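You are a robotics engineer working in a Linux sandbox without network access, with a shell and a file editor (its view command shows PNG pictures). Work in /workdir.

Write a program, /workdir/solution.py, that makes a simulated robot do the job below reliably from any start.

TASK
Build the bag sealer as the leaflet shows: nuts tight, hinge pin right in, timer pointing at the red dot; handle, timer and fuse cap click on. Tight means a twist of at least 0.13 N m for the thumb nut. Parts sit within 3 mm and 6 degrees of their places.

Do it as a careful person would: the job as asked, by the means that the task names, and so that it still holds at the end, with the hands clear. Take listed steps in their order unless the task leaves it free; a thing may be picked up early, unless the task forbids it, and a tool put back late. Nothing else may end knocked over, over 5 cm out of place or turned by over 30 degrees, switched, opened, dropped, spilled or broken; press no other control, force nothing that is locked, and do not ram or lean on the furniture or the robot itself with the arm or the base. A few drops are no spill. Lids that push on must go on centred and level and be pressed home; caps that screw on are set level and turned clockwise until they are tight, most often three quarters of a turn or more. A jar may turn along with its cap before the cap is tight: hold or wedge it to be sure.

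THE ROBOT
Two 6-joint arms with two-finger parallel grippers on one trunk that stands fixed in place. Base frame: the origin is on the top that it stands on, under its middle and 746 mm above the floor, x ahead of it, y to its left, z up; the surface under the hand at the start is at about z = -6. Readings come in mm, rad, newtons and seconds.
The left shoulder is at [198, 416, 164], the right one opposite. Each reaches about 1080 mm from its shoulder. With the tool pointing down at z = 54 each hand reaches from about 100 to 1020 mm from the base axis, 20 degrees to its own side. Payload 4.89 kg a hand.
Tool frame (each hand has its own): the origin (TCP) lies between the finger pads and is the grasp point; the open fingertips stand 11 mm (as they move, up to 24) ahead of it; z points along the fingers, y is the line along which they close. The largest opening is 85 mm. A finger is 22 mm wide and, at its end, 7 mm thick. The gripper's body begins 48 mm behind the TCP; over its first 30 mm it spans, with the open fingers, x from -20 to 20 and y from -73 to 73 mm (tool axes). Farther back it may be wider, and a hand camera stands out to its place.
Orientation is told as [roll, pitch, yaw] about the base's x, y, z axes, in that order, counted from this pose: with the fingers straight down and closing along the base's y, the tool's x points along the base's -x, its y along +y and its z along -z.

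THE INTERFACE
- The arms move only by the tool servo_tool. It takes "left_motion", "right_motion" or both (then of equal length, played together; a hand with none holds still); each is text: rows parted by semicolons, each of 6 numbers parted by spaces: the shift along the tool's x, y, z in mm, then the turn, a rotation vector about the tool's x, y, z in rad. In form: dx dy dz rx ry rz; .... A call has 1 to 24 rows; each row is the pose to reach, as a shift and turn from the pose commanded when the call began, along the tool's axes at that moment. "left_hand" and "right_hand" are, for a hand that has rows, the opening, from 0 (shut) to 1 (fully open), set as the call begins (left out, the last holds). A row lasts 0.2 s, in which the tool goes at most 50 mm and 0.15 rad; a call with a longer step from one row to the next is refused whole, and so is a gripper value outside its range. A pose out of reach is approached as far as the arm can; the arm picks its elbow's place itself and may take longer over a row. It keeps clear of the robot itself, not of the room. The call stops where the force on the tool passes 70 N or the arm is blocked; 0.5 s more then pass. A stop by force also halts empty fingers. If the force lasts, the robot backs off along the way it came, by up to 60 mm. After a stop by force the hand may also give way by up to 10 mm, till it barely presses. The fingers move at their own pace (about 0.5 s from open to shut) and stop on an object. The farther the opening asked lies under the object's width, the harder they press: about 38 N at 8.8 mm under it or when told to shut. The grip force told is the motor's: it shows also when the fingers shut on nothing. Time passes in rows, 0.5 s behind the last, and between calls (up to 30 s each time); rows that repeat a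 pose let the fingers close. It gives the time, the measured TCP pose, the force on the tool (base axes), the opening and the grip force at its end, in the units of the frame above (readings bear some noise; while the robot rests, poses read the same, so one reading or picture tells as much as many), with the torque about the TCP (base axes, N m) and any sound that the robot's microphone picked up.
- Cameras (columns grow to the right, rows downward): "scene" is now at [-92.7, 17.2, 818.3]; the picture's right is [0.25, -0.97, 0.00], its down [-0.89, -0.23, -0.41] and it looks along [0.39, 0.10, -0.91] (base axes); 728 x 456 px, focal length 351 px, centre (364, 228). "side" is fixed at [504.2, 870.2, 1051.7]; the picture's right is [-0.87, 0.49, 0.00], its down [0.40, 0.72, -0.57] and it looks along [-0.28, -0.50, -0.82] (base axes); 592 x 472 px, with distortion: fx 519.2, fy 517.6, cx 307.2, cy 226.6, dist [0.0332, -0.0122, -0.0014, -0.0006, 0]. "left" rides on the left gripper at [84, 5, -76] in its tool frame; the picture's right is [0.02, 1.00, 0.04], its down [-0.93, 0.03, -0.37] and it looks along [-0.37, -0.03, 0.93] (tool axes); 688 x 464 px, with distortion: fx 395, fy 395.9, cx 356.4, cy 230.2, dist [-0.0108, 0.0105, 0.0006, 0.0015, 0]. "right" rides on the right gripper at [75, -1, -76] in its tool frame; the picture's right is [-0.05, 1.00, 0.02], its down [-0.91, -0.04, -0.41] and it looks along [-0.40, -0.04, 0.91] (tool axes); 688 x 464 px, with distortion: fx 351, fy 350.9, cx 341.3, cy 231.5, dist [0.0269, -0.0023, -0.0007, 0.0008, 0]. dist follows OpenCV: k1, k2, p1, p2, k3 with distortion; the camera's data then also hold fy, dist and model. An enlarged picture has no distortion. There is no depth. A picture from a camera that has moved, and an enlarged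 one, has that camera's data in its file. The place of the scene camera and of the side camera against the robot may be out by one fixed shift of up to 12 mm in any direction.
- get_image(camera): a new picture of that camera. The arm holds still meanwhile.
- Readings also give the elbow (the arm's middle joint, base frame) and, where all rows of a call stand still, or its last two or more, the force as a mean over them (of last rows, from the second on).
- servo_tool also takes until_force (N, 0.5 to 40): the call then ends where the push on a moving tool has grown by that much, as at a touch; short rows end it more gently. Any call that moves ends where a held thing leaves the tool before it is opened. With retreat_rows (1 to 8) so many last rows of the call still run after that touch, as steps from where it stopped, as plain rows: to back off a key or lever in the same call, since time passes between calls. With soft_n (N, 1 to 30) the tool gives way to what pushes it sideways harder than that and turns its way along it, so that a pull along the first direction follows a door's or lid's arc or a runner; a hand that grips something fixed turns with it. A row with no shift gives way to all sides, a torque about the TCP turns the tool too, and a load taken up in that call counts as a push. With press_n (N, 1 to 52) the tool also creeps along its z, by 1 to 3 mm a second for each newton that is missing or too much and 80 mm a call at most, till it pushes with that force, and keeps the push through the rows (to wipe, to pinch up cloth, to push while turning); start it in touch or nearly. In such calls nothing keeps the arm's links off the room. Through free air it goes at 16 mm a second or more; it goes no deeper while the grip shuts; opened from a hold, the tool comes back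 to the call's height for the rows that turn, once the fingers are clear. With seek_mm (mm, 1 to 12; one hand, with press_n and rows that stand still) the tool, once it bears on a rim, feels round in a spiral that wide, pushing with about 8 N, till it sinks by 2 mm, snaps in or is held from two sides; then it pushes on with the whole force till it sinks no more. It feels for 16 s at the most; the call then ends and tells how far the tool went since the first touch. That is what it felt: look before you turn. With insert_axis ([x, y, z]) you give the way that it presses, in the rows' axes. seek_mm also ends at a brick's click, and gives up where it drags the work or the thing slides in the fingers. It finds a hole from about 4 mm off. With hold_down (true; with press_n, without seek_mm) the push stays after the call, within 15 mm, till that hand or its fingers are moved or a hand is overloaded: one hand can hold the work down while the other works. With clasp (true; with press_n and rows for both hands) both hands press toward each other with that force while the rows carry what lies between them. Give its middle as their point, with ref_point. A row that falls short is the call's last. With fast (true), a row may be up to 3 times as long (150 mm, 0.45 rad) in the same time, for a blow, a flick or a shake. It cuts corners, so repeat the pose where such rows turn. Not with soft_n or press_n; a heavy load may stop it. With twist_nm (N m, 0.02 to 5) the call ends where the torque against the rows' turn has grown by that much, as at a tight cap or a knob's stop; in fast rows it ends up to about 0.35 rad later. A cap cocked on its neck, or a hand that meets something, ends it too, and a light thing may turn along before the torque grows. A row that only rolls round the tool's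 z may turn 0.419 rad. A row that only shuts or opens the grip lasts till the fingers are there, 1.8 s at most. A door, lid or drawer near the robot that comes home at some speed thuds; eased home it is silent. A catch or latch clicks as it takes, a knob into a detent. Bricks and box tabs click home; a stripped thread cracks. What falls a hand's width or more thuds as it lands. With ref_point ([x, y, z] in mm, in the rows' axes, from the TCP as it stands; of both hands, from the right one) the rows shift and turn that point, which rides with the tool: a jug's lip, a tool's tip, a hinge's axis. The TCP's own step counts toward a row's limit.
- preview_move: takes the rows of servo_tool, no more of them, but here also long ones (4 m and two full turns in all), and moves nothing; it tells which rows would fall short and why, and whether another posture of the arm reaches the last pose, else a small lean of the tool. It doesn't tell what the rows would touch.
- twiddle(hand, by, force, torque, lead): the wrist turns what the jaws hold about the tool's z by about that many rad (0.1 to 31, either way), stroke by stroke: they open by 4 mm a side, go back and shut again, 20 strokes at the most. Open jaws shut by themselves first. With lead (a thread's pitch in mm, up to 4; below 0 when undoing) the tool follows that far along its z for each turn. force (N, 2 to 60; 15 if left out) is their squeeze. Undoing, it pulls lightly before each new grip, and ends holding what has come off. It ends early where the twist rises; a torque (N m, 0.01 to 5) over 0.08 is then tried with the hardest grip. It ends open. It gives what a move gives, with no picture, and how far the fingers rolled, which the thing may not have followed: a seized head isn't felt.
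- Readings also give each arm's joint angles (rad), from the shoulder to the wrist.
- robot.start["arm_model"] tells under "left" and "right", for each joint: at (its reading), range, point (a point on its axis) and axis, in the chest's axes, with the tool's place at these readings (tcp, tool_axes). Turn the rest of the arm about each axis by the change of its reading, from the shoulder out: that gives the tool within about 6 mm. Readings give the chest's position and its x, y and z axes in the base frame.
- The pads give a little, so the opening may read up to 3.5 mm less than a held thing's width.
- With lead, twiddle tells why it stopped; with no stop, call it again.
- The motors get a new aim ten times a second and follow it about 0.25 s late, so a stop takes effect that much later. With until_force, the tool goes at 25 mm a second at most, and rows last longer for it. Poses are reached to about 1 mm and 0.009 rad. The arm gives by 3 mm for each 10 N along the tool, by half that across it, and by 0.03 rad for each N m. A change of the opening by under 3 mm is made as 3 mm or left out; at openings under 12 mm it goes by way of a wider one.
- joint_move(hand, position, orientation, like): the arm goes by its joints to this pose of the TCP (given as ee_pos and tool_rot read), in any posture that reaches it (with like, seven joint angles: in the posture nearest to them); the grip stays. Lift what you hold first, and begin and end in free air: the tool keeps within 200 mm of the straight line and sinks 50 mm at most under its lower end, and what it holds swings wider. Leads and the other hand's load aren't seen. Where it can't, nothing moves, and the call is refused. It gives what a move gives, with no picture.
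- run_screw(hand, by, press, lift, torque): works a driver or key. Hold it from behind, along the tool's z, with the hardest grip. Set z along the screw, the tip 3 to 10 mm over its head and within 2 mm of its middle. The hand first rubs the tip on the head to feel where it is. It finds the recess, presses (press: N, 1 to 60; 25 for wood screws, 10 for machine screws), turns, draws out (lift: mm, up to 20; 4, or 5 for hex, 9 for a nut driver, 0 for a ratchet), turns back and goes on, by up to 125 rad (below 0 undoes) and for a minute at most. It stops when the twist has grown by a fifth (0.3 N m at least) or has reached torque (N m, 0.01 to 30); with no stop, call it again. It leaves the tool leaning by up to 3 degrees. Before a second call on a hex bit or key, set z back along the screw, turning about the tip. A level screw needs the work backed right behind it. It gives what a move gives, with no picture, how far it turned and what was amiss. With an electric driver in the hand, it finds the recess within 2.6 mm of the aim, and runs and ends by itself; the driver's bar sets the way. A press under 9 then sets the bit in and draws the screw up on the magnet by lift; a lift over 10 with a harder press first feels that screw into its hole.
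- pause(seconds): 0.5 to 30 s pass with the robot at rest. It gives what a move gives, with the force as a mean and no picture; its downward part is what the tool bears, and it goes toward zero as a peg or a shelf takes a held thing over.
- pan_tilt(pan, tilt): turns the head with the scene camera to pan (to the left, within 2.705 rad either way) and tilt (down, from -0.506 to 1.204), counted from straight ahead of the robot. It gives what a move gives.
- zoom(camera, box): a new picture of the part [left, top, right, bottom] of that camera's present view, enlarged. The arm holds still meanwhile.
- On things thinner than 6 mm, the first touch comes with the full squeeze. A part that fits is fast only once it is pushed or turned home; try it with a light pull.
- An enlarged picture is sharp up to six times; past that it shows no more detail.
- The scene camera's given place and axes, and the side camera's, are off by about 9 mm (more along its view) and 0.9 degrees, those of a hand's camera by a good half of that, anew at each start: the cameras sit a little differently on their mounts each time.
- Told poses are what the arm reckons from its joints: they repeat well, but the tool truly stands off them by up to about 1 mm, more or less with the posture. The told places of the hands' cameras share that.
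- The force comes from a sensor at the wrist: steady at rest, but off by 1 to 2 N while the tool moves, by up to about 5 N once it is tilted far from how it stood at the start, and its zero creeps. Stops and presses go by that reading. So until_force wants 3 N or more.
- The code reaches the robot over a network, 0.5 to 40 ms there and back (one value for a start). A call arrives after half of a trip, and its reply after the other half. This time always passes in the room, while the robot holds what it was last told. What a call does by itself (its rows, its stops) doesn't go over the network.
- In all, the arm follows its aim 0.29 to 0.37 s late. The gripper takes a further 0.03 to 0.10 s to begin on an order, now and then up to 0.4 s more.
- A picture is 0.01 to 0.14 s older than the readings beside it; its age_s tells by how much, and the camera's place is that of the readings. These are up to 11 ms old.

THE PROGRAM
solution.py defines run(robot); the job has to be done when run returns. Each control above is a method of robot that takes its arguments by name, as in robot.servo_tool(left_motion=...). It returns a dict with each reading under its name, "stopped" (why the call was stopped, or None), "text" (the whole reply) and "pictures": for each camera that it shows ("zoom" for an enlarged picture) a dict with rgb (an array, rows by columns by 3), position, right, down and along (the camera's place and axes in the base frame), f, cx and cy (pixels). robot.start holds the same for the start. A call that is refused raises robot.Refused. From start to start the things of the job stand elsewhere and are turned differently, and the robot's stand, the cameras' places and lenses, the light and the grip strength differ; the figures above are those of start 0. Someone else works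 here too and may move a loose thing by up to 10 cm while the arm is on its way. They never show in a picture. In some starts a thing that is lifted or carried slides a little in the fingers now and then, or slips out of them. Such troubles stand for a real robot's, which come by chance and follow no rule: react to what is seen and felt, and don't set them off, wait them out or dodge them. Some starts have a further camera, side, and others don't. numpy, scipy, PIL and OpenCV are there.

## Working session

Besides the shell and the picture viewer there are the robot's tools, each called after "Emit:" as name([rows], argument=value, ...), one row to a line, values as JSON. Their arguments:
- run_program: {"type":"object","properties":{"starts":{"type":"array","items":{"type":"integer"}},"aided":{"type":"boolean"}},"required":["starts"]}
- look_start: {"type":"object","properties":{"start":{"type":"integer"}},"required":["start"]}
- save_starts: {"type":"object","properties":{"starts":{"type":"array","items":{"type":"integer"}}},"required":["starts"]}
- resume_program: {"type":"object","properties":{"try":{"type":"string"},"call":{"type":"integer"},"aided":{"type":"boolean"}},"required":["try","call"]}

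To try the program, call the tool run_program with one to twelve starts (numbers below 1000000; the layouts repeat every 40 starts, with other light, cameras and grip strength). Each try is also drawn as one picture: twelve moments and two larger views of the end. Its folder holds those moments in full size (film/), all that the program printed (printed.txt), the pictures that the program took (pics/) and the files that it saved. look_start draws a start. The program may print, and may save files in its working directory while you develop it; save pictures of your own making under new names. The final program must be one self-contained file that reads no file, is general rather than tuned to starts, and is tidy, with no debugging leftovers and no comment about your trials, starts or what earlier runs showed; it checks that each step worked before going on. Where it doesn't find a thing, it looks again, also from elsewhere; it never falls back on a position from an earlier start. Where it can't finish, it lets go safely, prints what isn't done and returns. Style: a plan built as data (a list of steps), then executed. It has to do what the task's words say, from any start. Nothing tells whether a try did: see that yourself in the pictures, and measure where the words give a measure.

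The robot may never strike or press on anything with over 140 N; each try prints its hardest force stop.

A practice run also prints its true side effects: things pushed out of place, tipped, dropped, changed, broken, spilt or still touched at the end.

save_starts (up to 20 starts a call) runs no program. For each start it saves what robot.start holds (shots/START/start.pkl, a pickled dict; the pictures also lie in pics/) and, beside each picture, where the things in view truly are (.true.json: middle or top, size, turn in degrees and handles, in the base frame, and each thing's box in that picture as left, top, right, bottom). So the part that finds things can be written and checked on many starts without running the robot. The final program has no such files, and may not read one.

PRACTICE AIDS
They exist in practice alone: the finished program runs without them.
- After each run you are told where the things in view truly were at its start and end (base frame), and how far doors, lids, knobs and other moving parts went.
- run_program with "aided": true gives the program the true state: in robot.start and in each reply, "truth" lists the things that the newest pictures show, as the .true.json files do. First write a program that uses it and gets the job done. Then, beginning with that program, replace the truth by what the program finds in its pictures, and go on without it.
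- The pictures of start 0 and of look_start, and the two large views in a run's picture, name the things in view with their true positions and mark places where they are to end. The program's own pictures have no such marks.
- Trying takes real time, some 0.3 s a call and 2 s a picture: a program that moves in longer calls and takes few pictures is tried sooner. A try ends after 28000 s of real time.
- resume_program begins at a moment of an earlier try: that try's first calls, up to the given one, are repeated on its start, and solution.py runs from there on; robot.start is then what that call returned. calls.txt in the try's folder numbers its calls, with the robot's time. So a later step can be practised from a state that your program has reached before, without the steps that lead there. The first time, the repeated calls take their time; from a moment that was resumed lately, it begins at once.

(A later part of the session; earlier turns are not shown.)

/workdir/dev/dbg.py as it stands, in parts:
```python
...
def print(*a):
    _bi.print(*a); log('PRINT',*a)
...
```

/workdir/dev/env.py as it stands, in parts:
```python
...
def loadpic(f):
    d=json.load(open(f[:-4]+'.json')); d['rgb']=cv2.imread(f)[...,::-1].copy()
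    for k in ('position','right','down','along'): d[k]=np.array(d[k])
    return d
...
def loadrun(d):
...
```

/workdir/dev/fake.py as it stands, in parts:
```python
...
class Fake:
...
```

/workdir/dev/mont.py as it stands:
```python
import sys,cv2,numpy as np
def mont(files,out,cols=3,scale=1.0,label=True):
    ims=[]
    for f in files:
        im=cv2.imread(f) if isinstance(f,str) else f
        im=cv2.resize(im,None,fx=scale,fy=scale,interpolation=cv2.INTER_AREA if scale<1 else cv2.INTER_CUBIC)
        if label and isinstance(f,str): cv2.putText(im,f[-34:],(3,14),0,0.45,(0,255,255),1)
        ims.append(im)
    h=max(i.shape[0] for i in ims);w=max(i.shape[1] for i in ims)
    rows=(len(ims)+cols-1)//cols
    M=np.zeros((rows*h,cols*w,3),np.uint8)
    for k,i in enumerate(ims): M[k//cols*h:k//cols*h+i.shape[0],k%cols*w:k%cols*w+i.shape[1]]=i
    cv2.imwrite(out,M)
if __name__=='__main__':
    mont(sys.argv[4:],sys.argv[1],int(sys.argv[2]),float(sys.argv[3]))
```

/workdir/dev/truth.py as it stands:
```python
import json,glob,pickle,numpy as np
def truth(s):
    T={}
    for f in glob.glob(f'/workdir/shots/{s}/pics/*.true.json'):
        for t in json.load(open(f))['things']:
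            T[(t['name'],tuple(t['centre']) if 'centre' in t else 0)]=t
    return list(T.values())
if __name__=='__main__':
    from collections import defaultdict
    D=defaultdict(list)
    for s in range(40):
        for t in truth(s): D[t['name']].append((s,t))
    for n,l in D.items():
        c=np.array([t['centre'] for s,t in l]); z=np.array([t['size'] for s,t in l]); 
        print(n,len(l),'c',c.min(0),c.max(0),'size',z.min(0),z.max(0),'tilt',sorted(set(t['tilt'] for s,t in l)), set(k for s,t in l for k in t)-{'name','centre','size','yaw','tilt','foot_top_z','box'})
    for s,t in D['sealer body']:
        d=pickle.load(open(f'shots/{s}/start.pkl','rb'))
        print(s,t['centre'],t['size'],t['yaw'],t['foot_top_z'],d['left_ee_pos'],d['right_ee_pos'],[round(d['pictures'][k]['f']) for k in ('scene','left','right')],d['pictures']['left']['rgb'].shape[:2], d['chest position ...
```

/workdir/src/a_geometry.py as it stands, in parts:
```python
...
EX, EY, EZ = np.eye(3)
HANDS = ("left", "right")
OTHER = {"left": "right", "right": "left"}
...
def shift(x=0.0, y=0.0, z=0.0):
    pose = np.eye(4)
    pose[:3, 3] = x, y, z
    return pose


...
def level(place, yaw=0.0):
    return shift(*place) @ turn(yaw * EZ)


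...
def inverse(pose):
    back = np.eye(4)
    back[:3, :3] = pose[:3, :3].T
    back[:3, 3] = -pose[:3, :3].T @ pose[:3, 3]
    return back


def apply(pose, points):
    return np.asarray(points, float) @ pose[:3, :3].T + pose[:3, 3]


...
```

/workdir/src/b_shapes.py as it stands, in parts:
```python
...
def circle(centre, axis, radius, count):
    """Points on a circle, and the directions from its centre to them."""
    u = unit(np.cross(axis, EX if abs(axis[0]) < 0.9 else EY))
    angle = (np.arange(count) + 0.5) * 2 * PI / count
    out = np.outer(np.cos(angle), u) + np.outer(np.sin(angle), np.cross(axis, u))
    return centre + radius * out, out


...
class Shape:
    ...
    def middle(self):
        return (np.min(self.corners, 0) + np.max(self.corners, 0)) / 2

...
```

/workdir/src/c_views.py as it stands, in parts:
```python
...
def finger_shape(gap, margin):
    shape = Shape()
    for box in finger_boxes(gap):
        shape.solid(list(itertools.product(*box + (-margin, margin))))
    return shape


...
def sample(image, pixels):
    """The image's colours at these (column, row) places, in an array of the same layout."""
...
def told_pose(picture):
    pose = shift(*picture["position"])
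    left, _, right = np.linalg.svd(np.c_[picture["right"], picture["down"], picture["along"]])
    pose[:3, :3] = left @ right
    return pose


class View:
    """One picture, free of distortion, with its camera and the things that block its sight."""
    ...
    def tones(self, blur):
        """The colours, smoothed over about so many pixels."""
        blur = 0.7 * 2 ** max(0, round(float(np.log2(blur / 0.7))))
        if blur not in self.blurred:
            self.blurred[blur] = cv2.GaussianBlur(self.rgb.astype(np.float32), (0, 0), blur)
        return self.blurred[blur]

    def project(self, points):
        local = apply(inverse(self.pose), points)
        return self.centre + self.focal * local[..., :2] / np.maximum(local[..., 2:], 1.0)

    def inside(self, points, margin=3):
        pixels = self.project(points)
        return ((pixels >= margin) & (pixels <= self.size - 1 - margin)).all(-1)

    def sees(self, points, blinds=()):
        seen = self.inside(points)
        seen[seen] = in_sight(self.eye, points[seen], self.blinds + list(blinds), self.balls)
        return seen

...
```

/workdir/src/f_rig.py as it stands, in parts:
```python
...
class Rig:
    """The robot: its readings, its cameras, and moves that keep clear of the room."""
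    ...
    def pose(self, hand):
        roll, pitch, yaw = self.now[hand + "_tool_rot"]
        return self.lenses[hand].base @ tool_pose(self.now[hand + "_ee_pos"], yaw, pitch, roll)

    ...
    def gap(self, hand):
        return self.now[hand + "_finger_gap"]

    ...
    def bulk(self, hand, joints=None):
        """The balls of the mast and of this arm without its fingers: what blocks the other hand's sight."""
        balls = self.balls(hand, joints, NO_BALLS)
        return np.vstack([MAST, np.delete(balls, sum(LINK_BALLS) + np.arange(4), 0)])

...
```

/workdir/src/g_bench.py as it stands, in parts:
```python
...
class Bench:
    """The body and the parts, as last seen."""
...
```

Emit:
run_program(starts=[120,121,122,128,130,132,133,138,139,145,148,159], aided=true)

```text
start 120: the program ran to its end; ended at 125 s after 94 calls; force stops 0; side effects: none; picture: runs/012_start120/film.png
truly, at the start (base frame, mm): sealer body middle [275.0, 157.0, 42.0], turned 40.0 degrees; insulating bar middle [192.0, -113.0, 15.0], turned -6.0 degrees; heating strip middle [356.0, 377.0, 12.0], turned -172.0 degrees; non-stick cover middle [201.0, -178.0, 12.0], turned -14.0 degrees; clamp strip middle [364.0, 464.0, 12.0], turned -178.0 degrees; clamp strip middle [355.0, 419.0, 12.0], turned 5.0 degrees; ceramic fuse middle [373.0, 509.0, 17.0], turned -130.0 degrees; pressure arm middle [171.0, -275.0, 25.0], turned -6.0 degrees; hinge pin middle [487.0, 493.0, 9.0], turned -91.0 degrees; thumb nut middle [225.0, 452.0, 8.0], turned 21.0 degrees; thumb nut middle [261.0, 565.0, 8.0], turned -123.0 degrees; thumb nut middle [288.0, 538.0, 8.0], turned -158.0 degrees; thumb nut middle [249.0, 580.0, 8.0], turned 26.0 degrees; fuse cap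 middle [446.0, 537.0, 13.0], turned -167.0 degrees; timer knob middle [504.0, 413.0, 11.0], turned -68.0 degrees; arm handle middle [514.0, 555.0, 17.0], turned 16.0 degrees
truly, at the end (base frame, mm): sealer body middle [275.0, 157.0, 42.0], turned 40.0 degrees; insulating bar middle [192.0, -113.0, 15.0], turned -6.0 degrees; heating strip middle [356.0, 377.0, 12.0], turned -172.0 degrees; non-stick cover middle [201.0, -178.0, 12.0], turned -14.0 degrees; clamp strip middle [364.0, 464.0, 12.0], turned -178.0 degrees; clamp strip middle [355.0, 419.0, 12.0], turned 5.0 degrees; ceramic fuse middle [373.0, 509.0, 17.0], turned -130.0 degrees; pressure arm middle [171.0, -275.0, 25.0], turned -6.0 degrees; hinge pin middle [487.0, 493.0, 9.0], turned -91.0 degrees; thumb nut middle [225.0, 452.0, 8.0], turned 21.0 degrees; thumb nut middle [261.0, 565.0, 8.0], turned -123.0 degrees; thumb nut middle [288.0, 538.0, 8.0], turned -158.0 degrees; thumb nut middle [249.0, 580.0, 8.0], turned 26.0 degrees; fuse cap middle [446.0, 537.0, 13.0], turned -167.0 degrees; timer knob middle [504.0, 413.0, 11.0], turned -68.0 degrees; arm handle middle [514.0, 555.0, 17.0], turned 16.0 degrees
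survey the arms are in each other's way

start 121: the program ran to its end; ended at 92 s after 73 calls; force stops 0; side effects: none; picture: runs/012_start121/film.png
truly, at the start (base frame, mm): sealer body middle [408.0, 97.0, 48.0], turned -138.0 degrees; insulating bar middle [316.0, -113.0, 20.0], turned 174.0 degrees; heating strip middle [423.0, 317.0, 17.0], turned 2.0 degrees; non-stick cover middle [314.0, -192.0, 17.0], turned -2.0 degrees; clamp strip middle [434.0, 410.0, 17.0], turned -1.0 degrees; clamp strip middle [429.0, 359.0, 17.0], turned 180.0 degrees; ceramic fuse middle [455.0, 443.0, 22.0], turned 121.0 degrees; pressure arm middle [233.0, -254.0, 28.0], turned -4.0 degrees; hinge pin middle [571.0, 420.0, 13.0], turned -98.0 degrees; thumb nut middle [303.0, 359.0, 12.0], turned 86.0 degrees; thumb nut middle [280.0, 510.0, 3.0], turned 10.0 degrees; thumb nut middle [362.0, 477.0, 12.0], turned -114.0 degrees; thumb nut middle [362.0, 522.0, 12.0], turned -60.0 degrees; fuse cap middle [446.0, 261.0, 8.0], turned -13.0 degrees; timer knob middle [500.0, 508.0, 15.0], turned -134.0 degrees; arm handle middle [615.0, 496.0, 22.0], turned 62.0 degrees
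truly, at the end (base frame, mm): sealer body middle [408.0, 97.0, 48.0], turned -138.0 degrees; insulating bar middle [316.0, -113.0, 20.0], turned 174.0 degrees; heating strip middle [423.0, 317.0, 17.0], turned 2.0 degrees; non-stick cover middle [314.0, -192.0, 17.0], turned -2.0 degrees; clamp strip middle [434.0, 410.0, 17.0], turned -1.0 degrees; clamp strip middle [429.0, 359.0, 17.0], turned 180.0 degrees; ceramic fuse middle [455.0, 443.0, 22.0], turned 121.0 degrees; pressure arm middle [233.0, -254.0, 28.0], turned -4.0 degrees; hinge pin middle [571.0, 420.0, 13.0], turned -98.0 degrees; thumb nut middle [303.0, 359.0, 12.0], turned 86.0 degrees; thumb nut middle [280.0, 510.0, 3.0], turned 10.0 degrees; thumb nut middle [362.0, 477.0, 12.0], turned -114.0 degrees; thumb nut middle [362.0, 522.0, 12.0], turned -60.0 degrees; fuse cap middle [446.0, 261.0, 8.0], turned -13.0 degrees; timer knob middle [500.0, 508.0, 15.0], turned -134.0 degrees; arm handle middle [615.0, 496.0, 22.0], turned 62.0 degrees

start 122: the program ran to its end; ended at 80 s after 70 calls; force stops 0; side effects: none; picture: runs/012_start122/film.png
truly, at the start (base frame, mm): sealer body middle [329.0, -196.0, 45.0], turned 22.0 degrees; insulating bar middle [373.0, -414.0, 18.0], turned -19.0 degrees; heating strip middle [375.0, 36.0, 14.0], turned -166.0 degrees; non-stick cover middle [347.0, -487.0, 14.0], turned -19.0 degrees; clamp strip middle [356.0, 123.0, 15.0], turned -159.0 degrees; clamp strip middle [366.0, 83.0, 15.0], turned 21.0 degrees; ceramic fuse middle [350.0, 163.0, 20.0], turned 97.0 degrees; pressure arm middle [255.0, -625.0, 6.0], turned 170.0 degrees; hinge pin middle [476.0, 188.0, 11.0], turned -77.0 degrees; thumb nut middle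 [250.0, 64.0, 10.0], turned -89.0 degrees; thumb nut middle [202.0, 247.0, 1.0], turned 84.0 degrees; thumb nut middle [289.0, 143.0, 10.0], turned -31.0 degrees; thumb nut middle [290.0, 206.0, 10.0], turned -163.0 degrees; fuse cap middle [497.0, 233.0, 16.0], turned 56.0 degrees; timer knob middle [495.0, 105.0, 13.0], turned -170.0 degrees; arm handle middle [509.0, 24.0, 11.0], turned 9.0 degrees
truly, at the end (base frame, mm): sealer body middle [329.0, -196.0, 45.0], turned 22.0 degrees; insulating bar middle [373.0, -414.0, 18.0], turned -19.0 degrees; heating strip middle [375.0, 36.0, 14.0], turned -166.0 degrees; non-stick cover middle [347.0, -487.0, 14.0], turned -19.0 degrees; clamp strip middle [356.0, 123.0, 15.0], turned -159.0 degrees; clamp strip middle [366.0, 83.0, 15.0], turned 21.0 degrees; ceramic fuse middle [350.0, 163.0, 20.0], turned 97.0 degrees; pressure arm middle [255.0, -625.0, 6.0], turned 170.0 degrees; hinge pin middle [476.0, 188.0, 11.0], turned -77.0 degrees; thumb nut middle [250.0, 64.0, 10.0], turned -89.0 degrees; thumb nut middle [202.0, 247.0, 1.0], turned 84.0 degrees; thumb nut middle [289.0, 143.0, 10.0], turned -31.0 degrees; thumb nut middle [290.0, 206.0, 10.0], turned -163.0 degrees; fuse cap middle [497.0, 233.0, 16.0], turned 56.0 degrees; timer knob middle [495.0, 105.0, 13.0], turned -170.0 degrees; arm handle middle [509.0, 24.0, 11.0], turned 9.0 degrees

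start 128: the program ran to its end; ended at 84 s after 70 calls; force stops 0; side effects: none; picture: runs/012_start128/film.png
truly, at the start (base frame, mm): sealer body middle [353.0, -52.0, 50.0], turned 168.0 degrees; insulating bar middle [278.0, -251.0, 22.0], turned 18.0 degrees; heating strip middle [372.0, 217.0, 19.0], turned 5.0 degrees; non-stick cover middle [302.0, -326.0, 19.0], turned 18.0 degrees; clamp strip middle [369.0, 306.0, 19.0], turned -170.0 degrees; clamp strip middle [372.0, 254.0, 19.0], turned 1.0 degrees; ceramic fuse middle [363.0, 344.0, 24.0], turned 39.0 degrees; pressure arm middle [347.0, -414.0, 30.0], turned -175.0 degrees; hinge pin middle [506.0, 332.0, 15.0], turned -92.0 degrees; thumb nut middle [239.0, 268.0, 14.0], turned 79.0 degrees; thumb nut middle [298.0, 407.0, 14.0], turned 41.0 degrees; thumb nut middle [321.0, 332.0, 14.0], turned -112.0 degrees; thumb nut middle [347.0, 369.0, 14.0], turned 2.0 degrees; fuse cap middle [199.0, 415.0, 9.0], turned -91.0 degrees; timer knob middle [518.0, 396.0, 17.0], turned -129.0 degrees; arm handle middle [510.0, 260.0, 24.0], turned -106.0 degrees
truly, at the end (base frame, mm): sealer body middle [353.0, -52.0, 50.0], turned 168.0 degrees; insulating bar middle [278.0, -251.0, 22.0], turned 18.0 degrees; heating strip middle [372.0, 217.0, 19.0], turned 5.0 degrees; non-stick cover middle [302.0, -326.0, 19.0], turned 18.0 degrees; clamp strip middle [369.0, 306.0, 19.0], turned -170.0 degrees; clamp strip middle [372.0, 254.0, 19.0], turned 1.0 degrees; ceramic fuse middle [363.0, 344.0, 24.0], turned 39.0 degrees; pressure arm middle [347.0, -414.0, 30.0], turned -175.0 degrees; hinge pin middle [506.0, 332.0, 15.0], turned -92.0 degrees; thumb nut middle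 [239.0, 268.0, 14.0], turned 79.0 degrees; thumb nut middle [298.0, 407.0, 14.0], turned 41.0 degrees; thumb nut middle [321.0, 332.0, 14.0], turned -112.0 degrees; thumb nut middle [347.0, 369.0, 14.0], turned 2.0 degrees; fuse cap middle [199.0, 415.0, 9.0], turned -91.0 degrees; timer knob middle [518.0, 396.0, 17.0], turned -129.0 degrees; arm handle middle [510.0, 260.0, 24.0], turned -106.0 degrees

start 130: the program ran to its end; ended at 114 s after 89 calls; force stops 0; side effects: none; picture: runs/012_start130/film.png
truly, at the start (base frame, mm): sealer body middle [317.0, -69.0, 46.0], turned 71.0 degrees; insulating bar middle [394.0, -268.0, 18.0], turned 20.0 degrees; heating strip middle [256.0, 149.0, 14.0], turned -169.0 degrees; non-stick cover middle [395.0, -349.0, 14.0], turned 12.0 degrees; clamp strip middle [241.0, 235.0, 15.0], turned -166.0 degrees; clamp strip middle [249.0, 187.0, 15.0], turned 16.0 degrees; ceramic fuse middle [214.0, 283.0, 20.0], turned 128.0 degrees; pressure arm middle [371.0, -519.0, 11.0], turned 37.0 degrees; hinge pin middle [360.0, 294.0, 11.0], turned -79.0 degrees; thumb nut middle [139.0, 263.0, 10.0], turned -143.0 degrees; thumb nut middle [89.0, 311.0, 10.0], turned 132.0 degrees; thumb nut middle [266.0, 297.0, 10.0], turned 75.0 degrees; thumb nut middle [177.0, 345.0, 10.0], turned 7.0 degrees; fuse cap middle [105.0, 192.0, 16.0], turned -126.0 degrees; timer knob middle [375.0, 243.0, 13.0], turned -54.0 degrees; arm handle middle [224.0, 314.0, 20.0], turned 118.0 degrees
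truly, at the end (base frame, mm): sealer body middle [317.0, -69.0, 46.0], turned 71.0 degrees; insulating bar middle [394.0, -268.0, 18.0], turned 20.0 degrees; heating strip middle [256.0, 149.0, 14.0], turned -169.0 degrees; non-stick cover middle [395.0, -349.0, 14.0], turned 12.0 degrees; clamp strip middle [241.0, 235.0, 15.0], turned -166.0 degrees; clamp strip middle [249.0, 187.0, 15.0], turned 16.0 degrees; ceramic fuse middle [214.0, 283.0, 20.0], turned 128.0 degrees; pressure arm middle [371.0, -519.0, 11.0], turned 37.0 degrees; hinge pin middle [360.0, 294.0, 11.0], turned -79.0 degrees; thumb nut middle [139.0, 263.0, 10.0], turned -143.0 degrees; thumb nut middle [89.0, 311.0, 10.0], turned 132.0 degrees; thumb nut middle [266.0, 297.0, 10.0], turned 75.0 degrees; thumb nut middle [177.0, 345.0, 10.0], turned 7.0 degrees; fuse cap middle [105.0, 192.0, 16.0], turned -126.0 degrees; timer knob middle [375.0, 243.0, 13.0], turned -54.0 degrees; arm handle middle [224.0, 314.0, 20.0], turned 118.0 degrees

start 132: the program ran to its end; ended at 81 s after 69 calls; force stops 0; side effects: none; picture: runs/012_start132/film.png
truly, at the start (base frame, mm): sealer body middle [339.0, -125.0, 43.0], turned -154.0 degrees; insulating bar middle [362.0, -291.0, 17.0], turned -157.0 degrees; heating strip middle [303.0, 154.0, 14.0], turned 179.0 degrees; non-stick cover middle [384.0, -353.0, 14.0], turned 14.0 degrees; clamp strip middle [296.0, 232.0, 14.0], turned -13.0 degrees; clamp strip middle [296.0, 197.0, 14.0], turned 171.0 degrees; ceramic fuse middle [293.0, 294.0, 19.0], turned 18.0 degrees; pressure arm middle [411.0, -517.0, 10.0], turned -142.0 degrees; hinge pin middle [414.0, 276.0, 10.0], turned -85.0 degrees; thumb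 nut middle [181.0, 233.0, 9.0], turned 64.0 degrees; thumb nut middle [239.0, 293.0, 9.0], turned -72.0 degrees; thumb nut middle [246.0, 372.0, 1.0], turned 74.0 degrees; fuse cap middle [111.0, 268.0, 7.0], turned -34.0 degrees; timer knob middle [428.0, 391.0, 4.0], turned 29.0 degrees; arm handle middle [404.0, 335.0, 19.0], turned 123.0 degrees; leaflet middle [627.0, -72.0, 128.0], turned -75.0 degrees
truly, at the end (base frame, mm): sealer body middle [339.0, -125.0, 43.0], turned -154.0 degrees; insulating bar middle [362.0, -291.0, 17.0], turned -157.0 degrees; heating strip middle [303.0, 154.0, 14.0], turned 179.0 degrees; non-stick cover middle [384.0, -353.0, 14.0], turned 14.0 degrees; clamp strip middle [296.0, 232.0, 14.0], turned -13.0 degrees; clamp strip middle [296.0, 197.0, 14.0], turned 171.0 degrees; ceramic fuse middle [293.0, 294.0, 19.0], turned 18.0 degrees; pressure arm middle [411.0, -517.0, 10.0], turned -142.0 degrees; hinge pin middle [414.0, 276.0, 10.0], turned -85.0 degrees; thumb nut middle [181.0, 233.0, 9.0], turned 64.0 degrees; thumb nut middle [107.0, 316.0, 1.0], turned -159.0 degrees; thumb nut middle [239.0, 293.0, 9.0], turned -72.0 degrees; thumb nut middle [246.0, 372.0, 1.0], turned 74.0 degrees; fuse cap middle [111.0, 268.0, 7.0], turned -34.0 degrees; timer knob middle [428.0, 391.0, 4.0], turned 29.0 degrees; arm handle middle [404.0, 335.0, 19.0], turned 123.0 degrees

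start 133: the program ran to its end; ended at 89 s after 74 calls; force stops 0; side effects: none; picture: runs/012_start133/film.png
truly, at the start (base frame, mm): sealer body middle [282.0, -13.0, 44.0], turned 17.0 degrees; insulating bar middle [348.0, -195.0, 16.0], turned -180.0 degrees; heating strip middle [356.0, 224.0, 12.0], turned 178.0 degrees; non-stick cover middle [343.0, -279.0, 12.0], turned 0.0 degrees; clamp strip middle [344.0, 314.0, 13.0], turned 3.0 degrees; clamp strip middle [353.0, 263.0, 13.0], turned -4.0 degrees; pressure arm middle [294.0, -446.0, 8.0], turned -159.0 degrees; hinge pin middle [474.0, 361.0, 9.0], turned -83.0 degrees; thumb nut middle [209.0, 256.0, 8.0], turned 68.0 degrees; thumb nut middle [174.0, 425.0, -1.0], turned 152.0 degrees; thumb nut middle [268.0, 352.0, 8.0], turned -154.0 degrees; thumb nut middle [240.0, 421.0, 8.0], turned 106.0 degrees; fuse cap middle [350.0, 396.0, 14.0], turned -136.0 degrees; timer knob middle [227.0, 340.0, 11.0], turned -51.0 degrees; arm handle middle [487.0, 454.0, 18.0], turned 104.0 degrees; leaflet middle [634.0, -28.0, 126.0], turned -89.0 degrees
truly, at the end (base frame, mm): sealer body middle [282.0, -13.0, 44.0], turned 17.0 degrees; insulating bar middle [348.0, -195.0, 16.0], turned -180.0 degrees; heating strip middle [356.0, 224.0, 12.0], turned 178.0 degrees; non-stick cover middle [343.0, -279.0, 12.0], turned 0.0 degrees; clamp strip middle [344.0, 314.0, 13.0], turned 3.0 degrees; clamp strip middle [353.0, 263.0, 13.0], turned -4.0 degrees; ceramic fuse middle [335.0, 338.0, 18.0], turned -144.0 degrees; pressure arm middle [294.0, -446.0, 8.0], turned -159.0 degrees; hinge pin middle [474.0, 361.0, 9.0], turned -83.0 degrees; thumb nut middle [209.0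, 256.0, 8.0], turned 68.0 degrees; thumb nut middle [174.0, 425.0, -1.0], turned 152.0 degrees; thumb nut middle [268.0, 352.0, 8.0], turned -154.0 degrees; thumb nut middle [240.0, 421.0, 8.0], turned 106.0 degrees; fuse cap middle [350.0, 396.0, 14.0], turned -136.0 degrees; timer knob middle [227.0, 340.0, 11.0], turned -51.0 degrees; arm handle middle [487.0, 454.0, 18.0], turned 104.0 degrees

start 138: the program ran to its end; ended at 84 s after 74 calls; force stops 0; side effects: none; picture: runs/012_start138/film.png
truly, at the start (base frame, mm): sealer body middle [316.0, -8.0, 49.0], turned 178.0 degrees; insulating bar middle [419.0, -302.0, 22.0], turned -173.0 degrees; heating strip middle [331.0, 115.0, 18.0], turned -169.0 degrees; non-stick cover middle [417.0, -390.0, 18.0], turned 6.0 degrees; clamp strip middle [321.0, 204.0, 19.0], turned 17.0 degrees; clamp strip middle [328.0, 156.0, 19.0], turned 7.0 degrees; ceramic fuse middle [316.0, 239.0, 24.0], turned -100.0 degrees; pressure arm middle [437.0, -546.0, 9.0], turned -169.0 degrees; hinge pin middle [442.0, 253.0, 15.0], turned -82.0 degrees; thumb nut middle [217.0, 162.0, 14.0], turned 140.0 degrees; thumb nut middle [197.0, 286.0, 14.0], turned 152.0 degrees; thumb nut middle [310.0, 308.0, 14.0], turned 17.0 degrees; thumb nut middle [246.0, 305.0, 14.0], turned 1.0 degrees; fuse cap middle [229.0, 330.0, 11.0], turned 96.0 degrees; timer knob middle [278.0, 320.0, 17.0], turned -100.0 degrees; arm handle middle [473.0, 214.0, 24.0], turned 19.0 degrees
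truly, at the end (base frame, mm): sealer body middle [316.0, -8.0, 49.0], turned 178.0 degrees; insulating bar middle [419.0, -302.0, 22.0], turned -173.0 degrees; heating strip middle [331.0, 115.0, 18.0], turned -169.0 degrees; non-stick cover middle [417.0, -390.0, 18.0], turned 6.0 degrees; clamp strip middle [321.0, 204.0, 19.0], turned 17.0 degrees; clamp strip middle [328.0, 156.0, 19.0], turned 7.0 degrees; ceramic fuse middle [316.0, 239.0, 24.0], turned -100.0 degrees; pressure arm middle [437.0, -546.0, 9.0], turned -169.0 degrees; hinge pin middle [442.0, 253.0, 15.0], turned -82.0 degrees; thumb nut middle [217.0, 162.0, 14.0], turned 140.0 degrees; thumb nut middle [197.0, 286.0, 14.0], turned 152.0 degrees; thumb nut middle [310.0, 308.0, 14.0], turned 17.0 degrees; thumb nut middle [246.0, 305.0, 14.0], turned 1.0 degrees; fuse cap middle [229.0, 330.0, 11.0], turned 96.0 degrees; timer knob middle [278.0, 320.0, 17.0], turned -100.0 degrees; arm handle middle [473.0, 214.0, 24.0], turned 19.0 degrees

start 139: the program ran to its end; ended at 102 s after 83 calls; force stops 0; side effects: none; picture: runs/012_start139/film.png
truly, at the start (base frame, mm): sealer body middle [414.0, 21.0, 48.0], turned 158.0 degrees; insulating bar middle [282.0, -146.0, 20.0], turned 6.0 degrees; heating strip middle [421.0, 261.0, 17.0], turned -171.0 degrees; non-stick cover middle [291.0, -224.0, 16.0], turned 6.0 degrees; clamp strip middle [423.0, 346.0, 17.0], turned 17.0 degrees; clamp strip middle [420.0, 300.0, 17.0], turned 15.0 degrees; ceramic fuse middle [407.0, 380.0, 22.0], turned -76.0 degrees; pressure arm middle [307.0, -313.0, 28.0], turned 22.0 degrees; hinge pin middle [554.0, 375.0, 13.0], turned -93.0 degrees; thumb nut middle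 [265.0, 398.0, 7.0], turned -84.0 degrees; thumb nut middle [300.0, 453.0, 12.0], turned 123.0 degrees; thumb nut middle [333.0, 403.0, 12.0], turned 75.0 degrees; thumb nut middle [370.0, 460.0, 12.0], turned 10.0 degrees; fuse cap middle [555.0, 255.0, 18.0], turned -52.0 degrees; timer knob middle [540.0, 320.0, 15.0], turned -172.0 degrees; arm handle middle [458.0, 398.0, 22.0], turned -7.0 degrees
truly, at the end (base frame, mm): sealer body middle [414.0, 21.0, 48.0], turned 158.0 degrees; insulating bar middle [282.0, -146.0, 20.0], turned 6.0 degrees; heating strip middle [421.0, 261.0, 17.0], turned -171.0 degrees; non-stick cover middle [291.0, -224.0, 16.0], turned 6.0 degrees; clamp strip middle [423.0, 346.0, 17.0], turned 17.0 degrees; clamp strip middle [420.0, 300.0, 17.0], turned 15.0 degrees; ceramic fuse middle [407.0, 380.0, 22.0], turned -76.0 degrees; pressure arm middle [307.0, -313.0, 28.0], turned 22.0 degrees; hinge pin middle [554.0, 375.0, 13.0], turned -93.0 degrees; thumb nut middle [265.0, 398.0, 7.0], turned -84.0 degrees; thumb nut middle [300.0, 453.0, 12.0], turned 123.0 degrees; thumb nut middle [333.0, 403.0, 12.0], turned 75.0 degrees; thumb nut middle [370.0, 460.0, 12.0], turned 10.0 degrees; fuse cap middle [555.0, 255.0, 18.0], turned -52.0 degrees; timer knob middle [540.0, 320.0, 15.0], turned -172.0 degrees; arm handle middle [458.0, 398.0, 22.0], turned -7.0 degrees

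start 145: the program ran to its end; ended at 97 s after 76 calls; force stops 0; side effects: none; picture: runs/012_start145/film.png
truly, at the start (base frame, mm): sealer body middle [331.0, 154.0, 39.0], turned 174.0 degrees; insulating bar middle [194.0, -55.0, 13.0], turned 174.0 degrees; heating strip middle [395.0, 300.0, 9.0], turned -3.0 degrees; non-stick cover middle [213.0, -141.0, 9.0], turned 3.0 degrees; clamp strip middle [404.0, 382.0, 10.0], turned -8.0 degrees; clamp strip middle [398.0, 343.0, 10.0], turned 178.0 degrees; ceramic fuse middle [410.0, 450.0, 14.0], turned 158.0 degrees; pressure arm middle [235.0, -250.0, 20.0], turned 111.0 degrees; hinge pin middle [529.0, 404.0, 6.0], turned -96.0 degrees; thumb nut middle [284.0, 351.0, 5.0], turned -166.0 degrees; thumb nut middle [304.0, 463.0, 5.0], turned 143.0 degrees; thumb nut middle [363.0, 436.0, 5.0], turned -89.0 degrees; thumb nut middle [366.0, 540.0, -3.0], turned 16.0 degrees; fuse cap middle [512.0, 351.0, 11.0], turned 170.0 degrees; timer knob middle [475.0, 407.0, 8.0], turned 156.0 degrees; arm handle middle [510.0, 484.0, 14.0], turned 93.0 degrees
truly, at the end (base frame, mm): sealer body middle [331.0, 154.0, 39.0], turned 174.0 degrees; insulating bar middle [194.0, -55.0, 13.0], turned 174.0 degrees; heating strip middle [395.0, 300.0, 9.0], turned -3.0 degrees; non-stick cover middle [213.0, -141.0, 9.0], turned 3.0 degrees; clamp strip middle [404.0, 382.0, 10.0], turned -8.0 degrees; clamp strip middle [398.0, 343.0, 10.0], turned 178.0 degrees; ceramic fuse middle [410.0, 450.0, 14.0], turned 158.0 degrees; pressure arm middle [235.0, -250.0, 20.0], turned 111.0 degrees; hinge pin middle [529.0, 404.0, 6.0], turned -96.0 degrees; thumb nut middle [284.0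, 351.0, 5.0], turned -166.0 degrees; thumb nut middle [304.0, 463.0, 5.0], turned 143.0 degrees; thumb nut middle [363.0, 436.0, 5.0], turned -89.0 degrees; thumb nut middle [366.0, 540.0, -3.0], turned 16.0 degrees; fuse cap middle [512.0, 351.0, 11.0], turned 170.0 degrees; timer knob middle [475.0, 407.0, 8.0], turned 156.0 degrees; arm handle middle [510.0, 484.0, 14.0], turned 93.0 degrees

start 148: the program ran to its end; ended at 106 s after 77 calls; force stops 0; side effects: none; picture: runs/012_start148/film.png
truly, at the start (base frame, mm): sealer body middle [286.0, 105.0, 40.0], turned 66.0 degrees; insulating bar middle [231.0, -94.0, 13.0], turned 162.0 degrees; heating strip middle [378.0, 330.0, 10.0], turned 167.0 degrees; non-stick cover middle [215.0, -159.0, 10.0], turned -14.0 degrees; clamp strip middle [399.0, 407.0, 11.0], turned 166.0 degrees; clamp strip middle [390.0, 367.0, 11.0], turned 169.0 degrees; ceramic fuse middle [390.0, 444.0, 15.0], turned 5.0 degrees; pressure arm middle [191.0, -239.0, 25.0], turned -14.0 degrees; hinge pin middle [527.0, 412.0, 7.0], turned -103.0 degrees; thumb nut middle [312.0, 490.0, 6.0], turned 44.0 degrees; thumb nut middle [261.0, 512.0, -3.0], turned 55.0 degrees; thumb nut middle [341.0, 477.0, 6.0], turned 122.0 degrees; thumb nut middle [357.0, 537.0, 6.0], turned -170.0 degrees; fuse cap middle [221.0, 394.0, 1.0], turned -107.0 degrees; timer knob middle [310.0, 308.0, 0.0], turned 82.0 degrees; arm handle middle [511.0, 323.0, 15.0], turned 106.0 degrees
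truly, at the end (base frame, mm): sealer body middle [286.0, 105.0, 40.0], turned 66.0 degrees; insulating bar middle [231.0, -94.0, 13.0], turned 162.0 degrees; heating strip middle [378.0, 330.0, 10.0], turned 167.0 degrees; non-stick cover middle [215.0, -159.0, 10.0], turned -14.0 degrees; clamp strip middle [399.0, 407.0, 11.0], turned 166.0 degrees; clamp strip middle [390.0, 367.0, 11.0], turned 169.0 degrees; ceramic fuse middle [390.0, 444.0, 15.0], turned 5.0 degrees; pressure arm middle [191.0, -239.0, 25.0], turned -14.0 degrees; hinge pin middle [527.0, 412.0, 7.0], turned -103.0 degrees; thumb nut middle [312.0, 490.0, 6.0], turned 44.0 degrees; thumb nut middle [261.0, 512.0, -3.0], turned 55.0 degrees; thumb nut middle [341.0, 477.0, 6.0], turned 122.0 degrees; thumb nut middle [357.0, 537.0, 6.0], turned -170.0 degrees; fuse cap middle [221.0, 394.0, 1.0], turned -107.0 degrees; timer knob middle [310.0, 308.0, 0.0], turned 82.0 degrees; arm handle middle [511.0, 323.0, 15.0], turned 106.0 degrees

start 159: the program ran to its end; ended at 100 s after 73 calls; force stops 0; side effects: none; picture: runs/012_start159/film.png
truly, at the start (base frame, mm): sealer body middle [379.0, -111.0, 46.0], turned 44.0 degrees; insulating bar middle [366.0, -355.0, 19.0], turned 10.0 degrees; heating strip middle [304.0, 67.0, 16.0], turned -162.0 degrees; non-stick cover middle [379.0, -429.0, 16.0], turned 10.0 degrees; clamp strip middle [283.0, 146.0, 17.0], turned 18.0 degrees; clamp strip middle [296.0, 104.0, 17.0], turned -158.0 degrees; ceramic fuse middle [276.0, 210.0, 21.0], turned 144.0 degrees; pressure arm middle [390.0, -514.0, 31.0], turned 10.0 degrees; hinge pin middle [398.0, 213.0, 13.0], turned -76.0 degrees; thumb nut middle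 [140.0, 86.0, 3.0], turned 152.0 degrees; thumb nut middle [174.0, 234.0, 12.0], turned -48.0 degrees; thumb nut middle [189.0, 196.0, 12.0], turned 116.0 degrees; thumb nut middle [193.0, 247.0, 12.0], turned -162.0 degrees; fuse cap middle [472.0, 141.0, 8.0], turned -75.0 degrees; timer knob middle [104.0, 247.0, 6.0], turned -40.0 degrees; arm handle middle [379.0, 315.0, 13.0], turned 7.0 degrees
truly, at the end (base frame, mm): sealer body middle [379.0, -111.0, 46.0], turned 44.0 degrees; insulating bar middle [366.0, -355.0, 19.0], turned 10.0 degrees; heating strip middle [304.0, 67.0, 16.0], turned -162.0 degrees; non-stick cover middle [379.0, -429.0, 16.0], turned 10.0 degrees; clamp strip middle [283.0, 146.0, 17.0], turned 18.0 degrees; clamp strip middle [296.0, 104.0, 17.0], turned -158.0 degrees; ceramic fuse middle [276.0, 210.0, 21.0], turned 144.0 degrees; pressure arm middle [390.0, -514.0, 31.0], turned 10.0 degrees; hinge pin middle [398.0, 213.0, 13.0], turned -76.0 degrees; thumb nut middle [140.0, 86.0, 3.0], turned 152.0 degrees; thumb nut middle [174.0, 234.0, 12.0], turned -48.0 degrees; thumb nut middle [189.0, 196.0, 12.0], turned 116.0 degrees; thumb nut middle [193.0, 247.0, 12.0], turned -162.0 degrees; fuse cap middle [472.0, 141.0, 8.0], turned -75.0 degrees; timer knob middle [104.0, 247.0, 6.0], turned -40.0 degrees; arm handle middle [379.0, 315.0, 13.0], turned 7.0 degrees
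```

```bash
cd /workdir/dev; cat > sv.py <<'E'
exec(open('/workdir/dev/env.py').read()); exec(open('/workdir/dev/fake.py').read())
log=lambda *a:None
RUNS=['010_start24','010_start7']+[f'011_start{s}' for s in (3,5,6,7,11,14,17,28)]+sorted(os.path.basename(d) for d in glob.glob('/workdir/runs/012_*'))
def survey(run,tag='survey'):
    m=loadrun(run); s=int(run.split('start')[1]); r=Fake(s%40); rig=Rig.__new__(Rig); rig.robot=r; rig.now=r.now; rig.lenses=m['lenses']; rig.table=m['table']; rig.leaflet=m['leaflet']; rig.mounts={}; rig.dice=np.random.default_rng(0)
    for x in m['meta']:
        if x['cam'] in HANDS and x['cam'] not in rig.mounts: rig.mounts[x['cam']]=inverse(inverse(x['base'])@x['tool'])@told_pose(loadpic(x['file']))
    bench=Bench(rig,m['body'],m['scale']); V=[]
    for x in m['meta']:
        if x['tag']==tag and x['cam'] in HANDS:
            rig.now=x['now']; h=x['cam']
            V.append(View(loadpic(x['file']),rig.lenses[h],[(finger_shape(rig.gap(k),0.8),rig.pose(k)) for k in HANDS],rig.bulk(OTHER[h]))); V[-1].meta=x
    return m,bench,V
def true_pose(bench,t):
    n=t['name']; k=bench.kinds[n]; H={'timer knob':18,'fuse cap':24}.get(n)
    return level(t['centre'],np.radians(t['yaw']))@shift(z=-(H*bench.scale/2 if H else k.shape.middle[2]))
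E
cat > t25.py <<'E'
exec(open('sv.py').read())
D={}
for run in RUNS:
    m,bench,V=survey(run); odd=[]
    for t in {(t['name'],round(t['centre'][0]/5)):t for t in m['all']}.values():
        n=t['name']
        if n not in bench.kinds: continue
        if n=='hinge pin':
            if abs(t['tilt']-90)>8 or abs(t['centre'][2]-bench.height-14.7)>2: odd.append((n,round(t['tilt']),round(t['centre'][2]-bench.height)))
            continue
        if t['tilt']>5: odd.append((n,round(t['tilt']))); continue
        k=bench.kinds[n]; P=true_pose(bench,t); c=k.shape.corners; top=c[:,2].max(); w=c[:,1].max()
        if n=='pressure arm': top=30.5
        if n=='heating strip': top=1; w=3
        if k.round: I=circle((top-0.1)*EZ,EZ,w*0.6,12)[0]; O=circle(top*EZ,EZ,w+7,12)[0]
        else: xs=np.linspace(-85,85,12); I=np.array([(x,0,top) for x in xs]); O=np.array([(x,s*(w+6),top) for x in xs for s in(-1,1)])
        if n=='ceramic fuse': I=np.array([(0,0,z) for z in range(9,24,2)]); O=circle(16*EZ,EZ,11,12)[0]
        nv=0
        for v in V:
            if v.sees(apply(P,np.vstack([I,O])),[(bench.shape,bench.body)]).all():
                nv+=1
                i,o=[np.median(np.log(sample(v.tones(.7),v.project(apply(P,Q)))+8),0) for Q in (I,O)]
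                f=lambda c:[c.mean(),c[0]-c[1],c[1]-c[2]]
                D.setdefault(n,[]).append(f(i)+f(i-o)); D.setdefault('bg',[]).append(f(o)+[0,0,0])
        if nv<2: odd.append((n,'views',nv))
    print(run,len(V),odd)
for n,d in D.items():
    print(f'{n:16}',len(d),*[np.percentile(np.array(d)[:,j],[1,50,99]) for j in range(6)])
E
python3 t25.py
```

```text
010_start24 12 [('insulating bar', 'views', 1), ('non-stick cover', 'views', 1), ('pressure arm', 'views', 0), ('arm handle', 'views', 1)]
010_start7 12 [('insulating bar', 'views', 1), ('non-stick cover', 'views', 1), ('clamp strip', 'views', 1), ('pressure arm', 'views', 1)]
011_start3 11 [('insulating bar', 'views', 1), ('non-stick cover', 'views', 1), ('clamp strip', 'views', 1), ('clamp strip', 'views', 1), ('pressure arm', 'views', 1)]
011_start5 12 [('clamp strip', 'views', 1), ('pressure arm', 'views', 1), ('thumb nut', 37)]
011_start6 12 [('insulating bar', 'views', 1), ('heating strip', 'views', 1), ('non-stick cover', 'views', 1), ('clamp strip', 'views', 1), ('clamp strip', 'views', 1), ('pressure arm', 'views', 1), ('thumb nut', 90), ('timer knob', 26), ('arm handle', 180)]
011_start7 12 [('insulating bar', 'views', 1), ('heating strip', 'views', 1), ('non-stick cover', 'views', 1), ('clamp strip', 'views', 1)]
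011_start11 12 [('pressure arm', 93)]
011_start14 12 [('non-stick cover', 'views', 0), ('clamp strip', 'views', 1), ('thumb nut', 180)]
011_start17 12 [('insulating bar', 'views', 0), ('non-stick cover', 'views', 1), ('thumb nut', 'views', 1), ('fuse cap', 'views', 1)]
011_start28 11 [('insulating bar', 'views', 1), ('non-stick cover', 'views', 1), ('pressure arm', 'views', 0), ('fuse cap', 90)]
012_start120 11 [('clamp strip', 'views', 1), ('clamp strip', 'views', 1), ('pressure arm', 'views', 1), ('arm handle', 'views', 1)]
012_start121 12 [('heating strip', 'views', 1), ('clamp strip', 'views', 1), ('clamp strip', 'views', 1), ('pressure arm', 'views', 1), ('fuse cap', 89)]
012_start122 12 [('insulating bar', 'views', 1), ('non-stick cover', 'views', 0), ('clamp strip', 'views', 1), ('clamp strip', 'views', 1), ('pressure arm', 98), ('thumb nut', 'views', 1), ('fuse cap', 'views', 1), ('arm handle', 'views', 1)]
012_start128 12 [('insulating bar', 'views', 1), ('heating strip', 'views', 1), ('non-stick cover', 'views', 1), ('clamp strip', 'views', 1), ('fuse cap', 90), ('timer knob', 'views', 1)]
012_start130 12 [('insulating bar', 'views', 1), ('heating strip', 'views', 1), ('clamp strip', 'views', 1), ('clamp strip', 'views', 1), ('pressure arm', 94)]
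012_start132 12 [('heating strip', 'views', 1), ('non-stick cover', 'views', 1), ('pressure arm', 94), ('fuse cap', 'views', 1), ('timer knob', 'views', 1), ('thumb nut', 'views', 1)]
012_start133 12 [('heating strip', 'views', 1), ('non-stick cover', 'views', 0), ('clamp strip', 'views', 1), ('pressure arm', 95)]
012_start138 12 [('clamp strip', 'views', 1), ('pressure arm', 90)]
012_start139 12 [('insulating bar', 'views', 1), ('heating strip', 'views', 1), ('non-stick cover', 'views', 1), ('clamp strip', 'views', 1), ('clamp strip', 'views', 1), ('pressure arm', 'views', 1), ('thumb nut', 30)]
012_start145 12 [('heating strip', 'views', 1), ('clamp strip', 'views', 1), ('pressure arm', 'views', 1)]
012_start148 12 [('insulating bar', 'views', 1), ('pressure arm', 'views', 1), ('fuse cap', 90)]
012_start159 12 [('insulating bar', 'views', 1), ('non-stick cover', 'views', 0), ('clamp strip', 'views', 1), ('pressure arm', 'views', 1), ('fuse cap', 90), ('timer knob', 'views', 1), ('arm handle', 'views', 1)]
insulating bar   34 [5.01 5.27 5.52] [-0.03  0.07  0.2 ] [0.04 0.21 0.4 ] [0.34 0.73 1.01] [-0.32 -0.15 -0.05] [-0.49 -0.2  -0.11]
bg               623 [4.08 4.66 5.21] [0.05 0.22 0.43] [0.19 0.43 0.9 ] [0. 0. 0.] [0. 0. 0.] [0. 0. 0.]
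heating strip    36 [4.29 4.57 5.01] [-0.03  0.09  0.21] [0.08 0.15 0.32] [-0.44 -0.21  0.13] [-0.19 -0.12  0.1 ] [-0.44 -0.27 -0.15]
non-stick cover  26 [4.05 4.49 4.75] [0.23 0.37 0.51] [0.23 0.53 0.92] [-0.43 -0.19  0.32] [-0.03  0.12  0.24] [-0.24  0.03  0.49]
clamp strip      60 [4.85 5.18 5.51] [-0.04  0.05  0.13] [0.01 0.13 0.25] [0.21 0.58 0.98] [-0.31 -0.17 -0.06] [-0.54 -0.29 -0.19]
ceramic fuse     68 [4.45 4.78 5.17] [0.02 0.15 0.27] [0.1  0.29 0.48] [-0.41  0.04  0.44] [-0.22 -0.05  0.1 ] [-0.37 -0.12  0.14]
thumb nut        226 [3.64 4.16 4.86] [-0.06  0.05  0.19] [0.01 0.11 0.31] [-0.87 -0.52  0.08] [-0.39 -0.17 -0.01] [-0.76 -0.31 -0.06]
fuse cap         44 [4.01 4.33 4.88] [0.69 1.03 1.44] [-0.21  0.13  0.67] [-0.6  -0.28  0.38] [0.41 0.74 1.26] [-0.8  -0.28  0.3 ]
timer knob       63 [4.99 5.24 5.53] [-0.05  0.03  0.15] [0.02 0.15 0.24] [0.26 0.56 0.97] [-0.34 -0.16 -0.1 ] [-0.53 -0.31 -0.12]
arm handle       48 [3.85 4.08 4.53] [-0.06  0.03  0.13] [0.01 0.11 0.24] [-0.89 -0.5  -0.  ] [-0.35 -0.18 -0.08] [-0.74 -0.36 -0.13]
pressure arm     18 [4.22 4.49 4.91] [-0.54 -0.43 -0.1 ] [-0.41 -0.23 -0.06] [-0.08  0.21  0.72] [-0.8  -0.64 -0.24] [-1.02 -0.66 -0.22]
```

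```bash
cd /workdir/dev; cat > t26.py <<'E'
exec(open('sv.py').read())
ims=[]
for run in RUNS:
    m,bench,V=survey(run); t=[t for t in m['all'] if t['name']=='ceramic fuse']
    if not t: print(run,'no fuse'); continue
    c=np.array([t[0]['centre']]); n=0
    for v in V:
        if v.sees(c).all() and v.inside(c,15).all() and n<3:
            n+=1; ims.append(cv2.resize(cv2.getRectSubPix(v.rgb[...,::-1].copy(),(56,56),tuple(map(float,v.project(c)[0]))),None,fx=2.5,fy=2.5,interpolation=cv2.INTER_CUBIC))
    ims+=[np.zeros((140,140,3),np.uint8)]*(3-n)
mont(ims,'/tmp/m.png',12,1)
E
python3 t26.py
```

```text
(no output)
```

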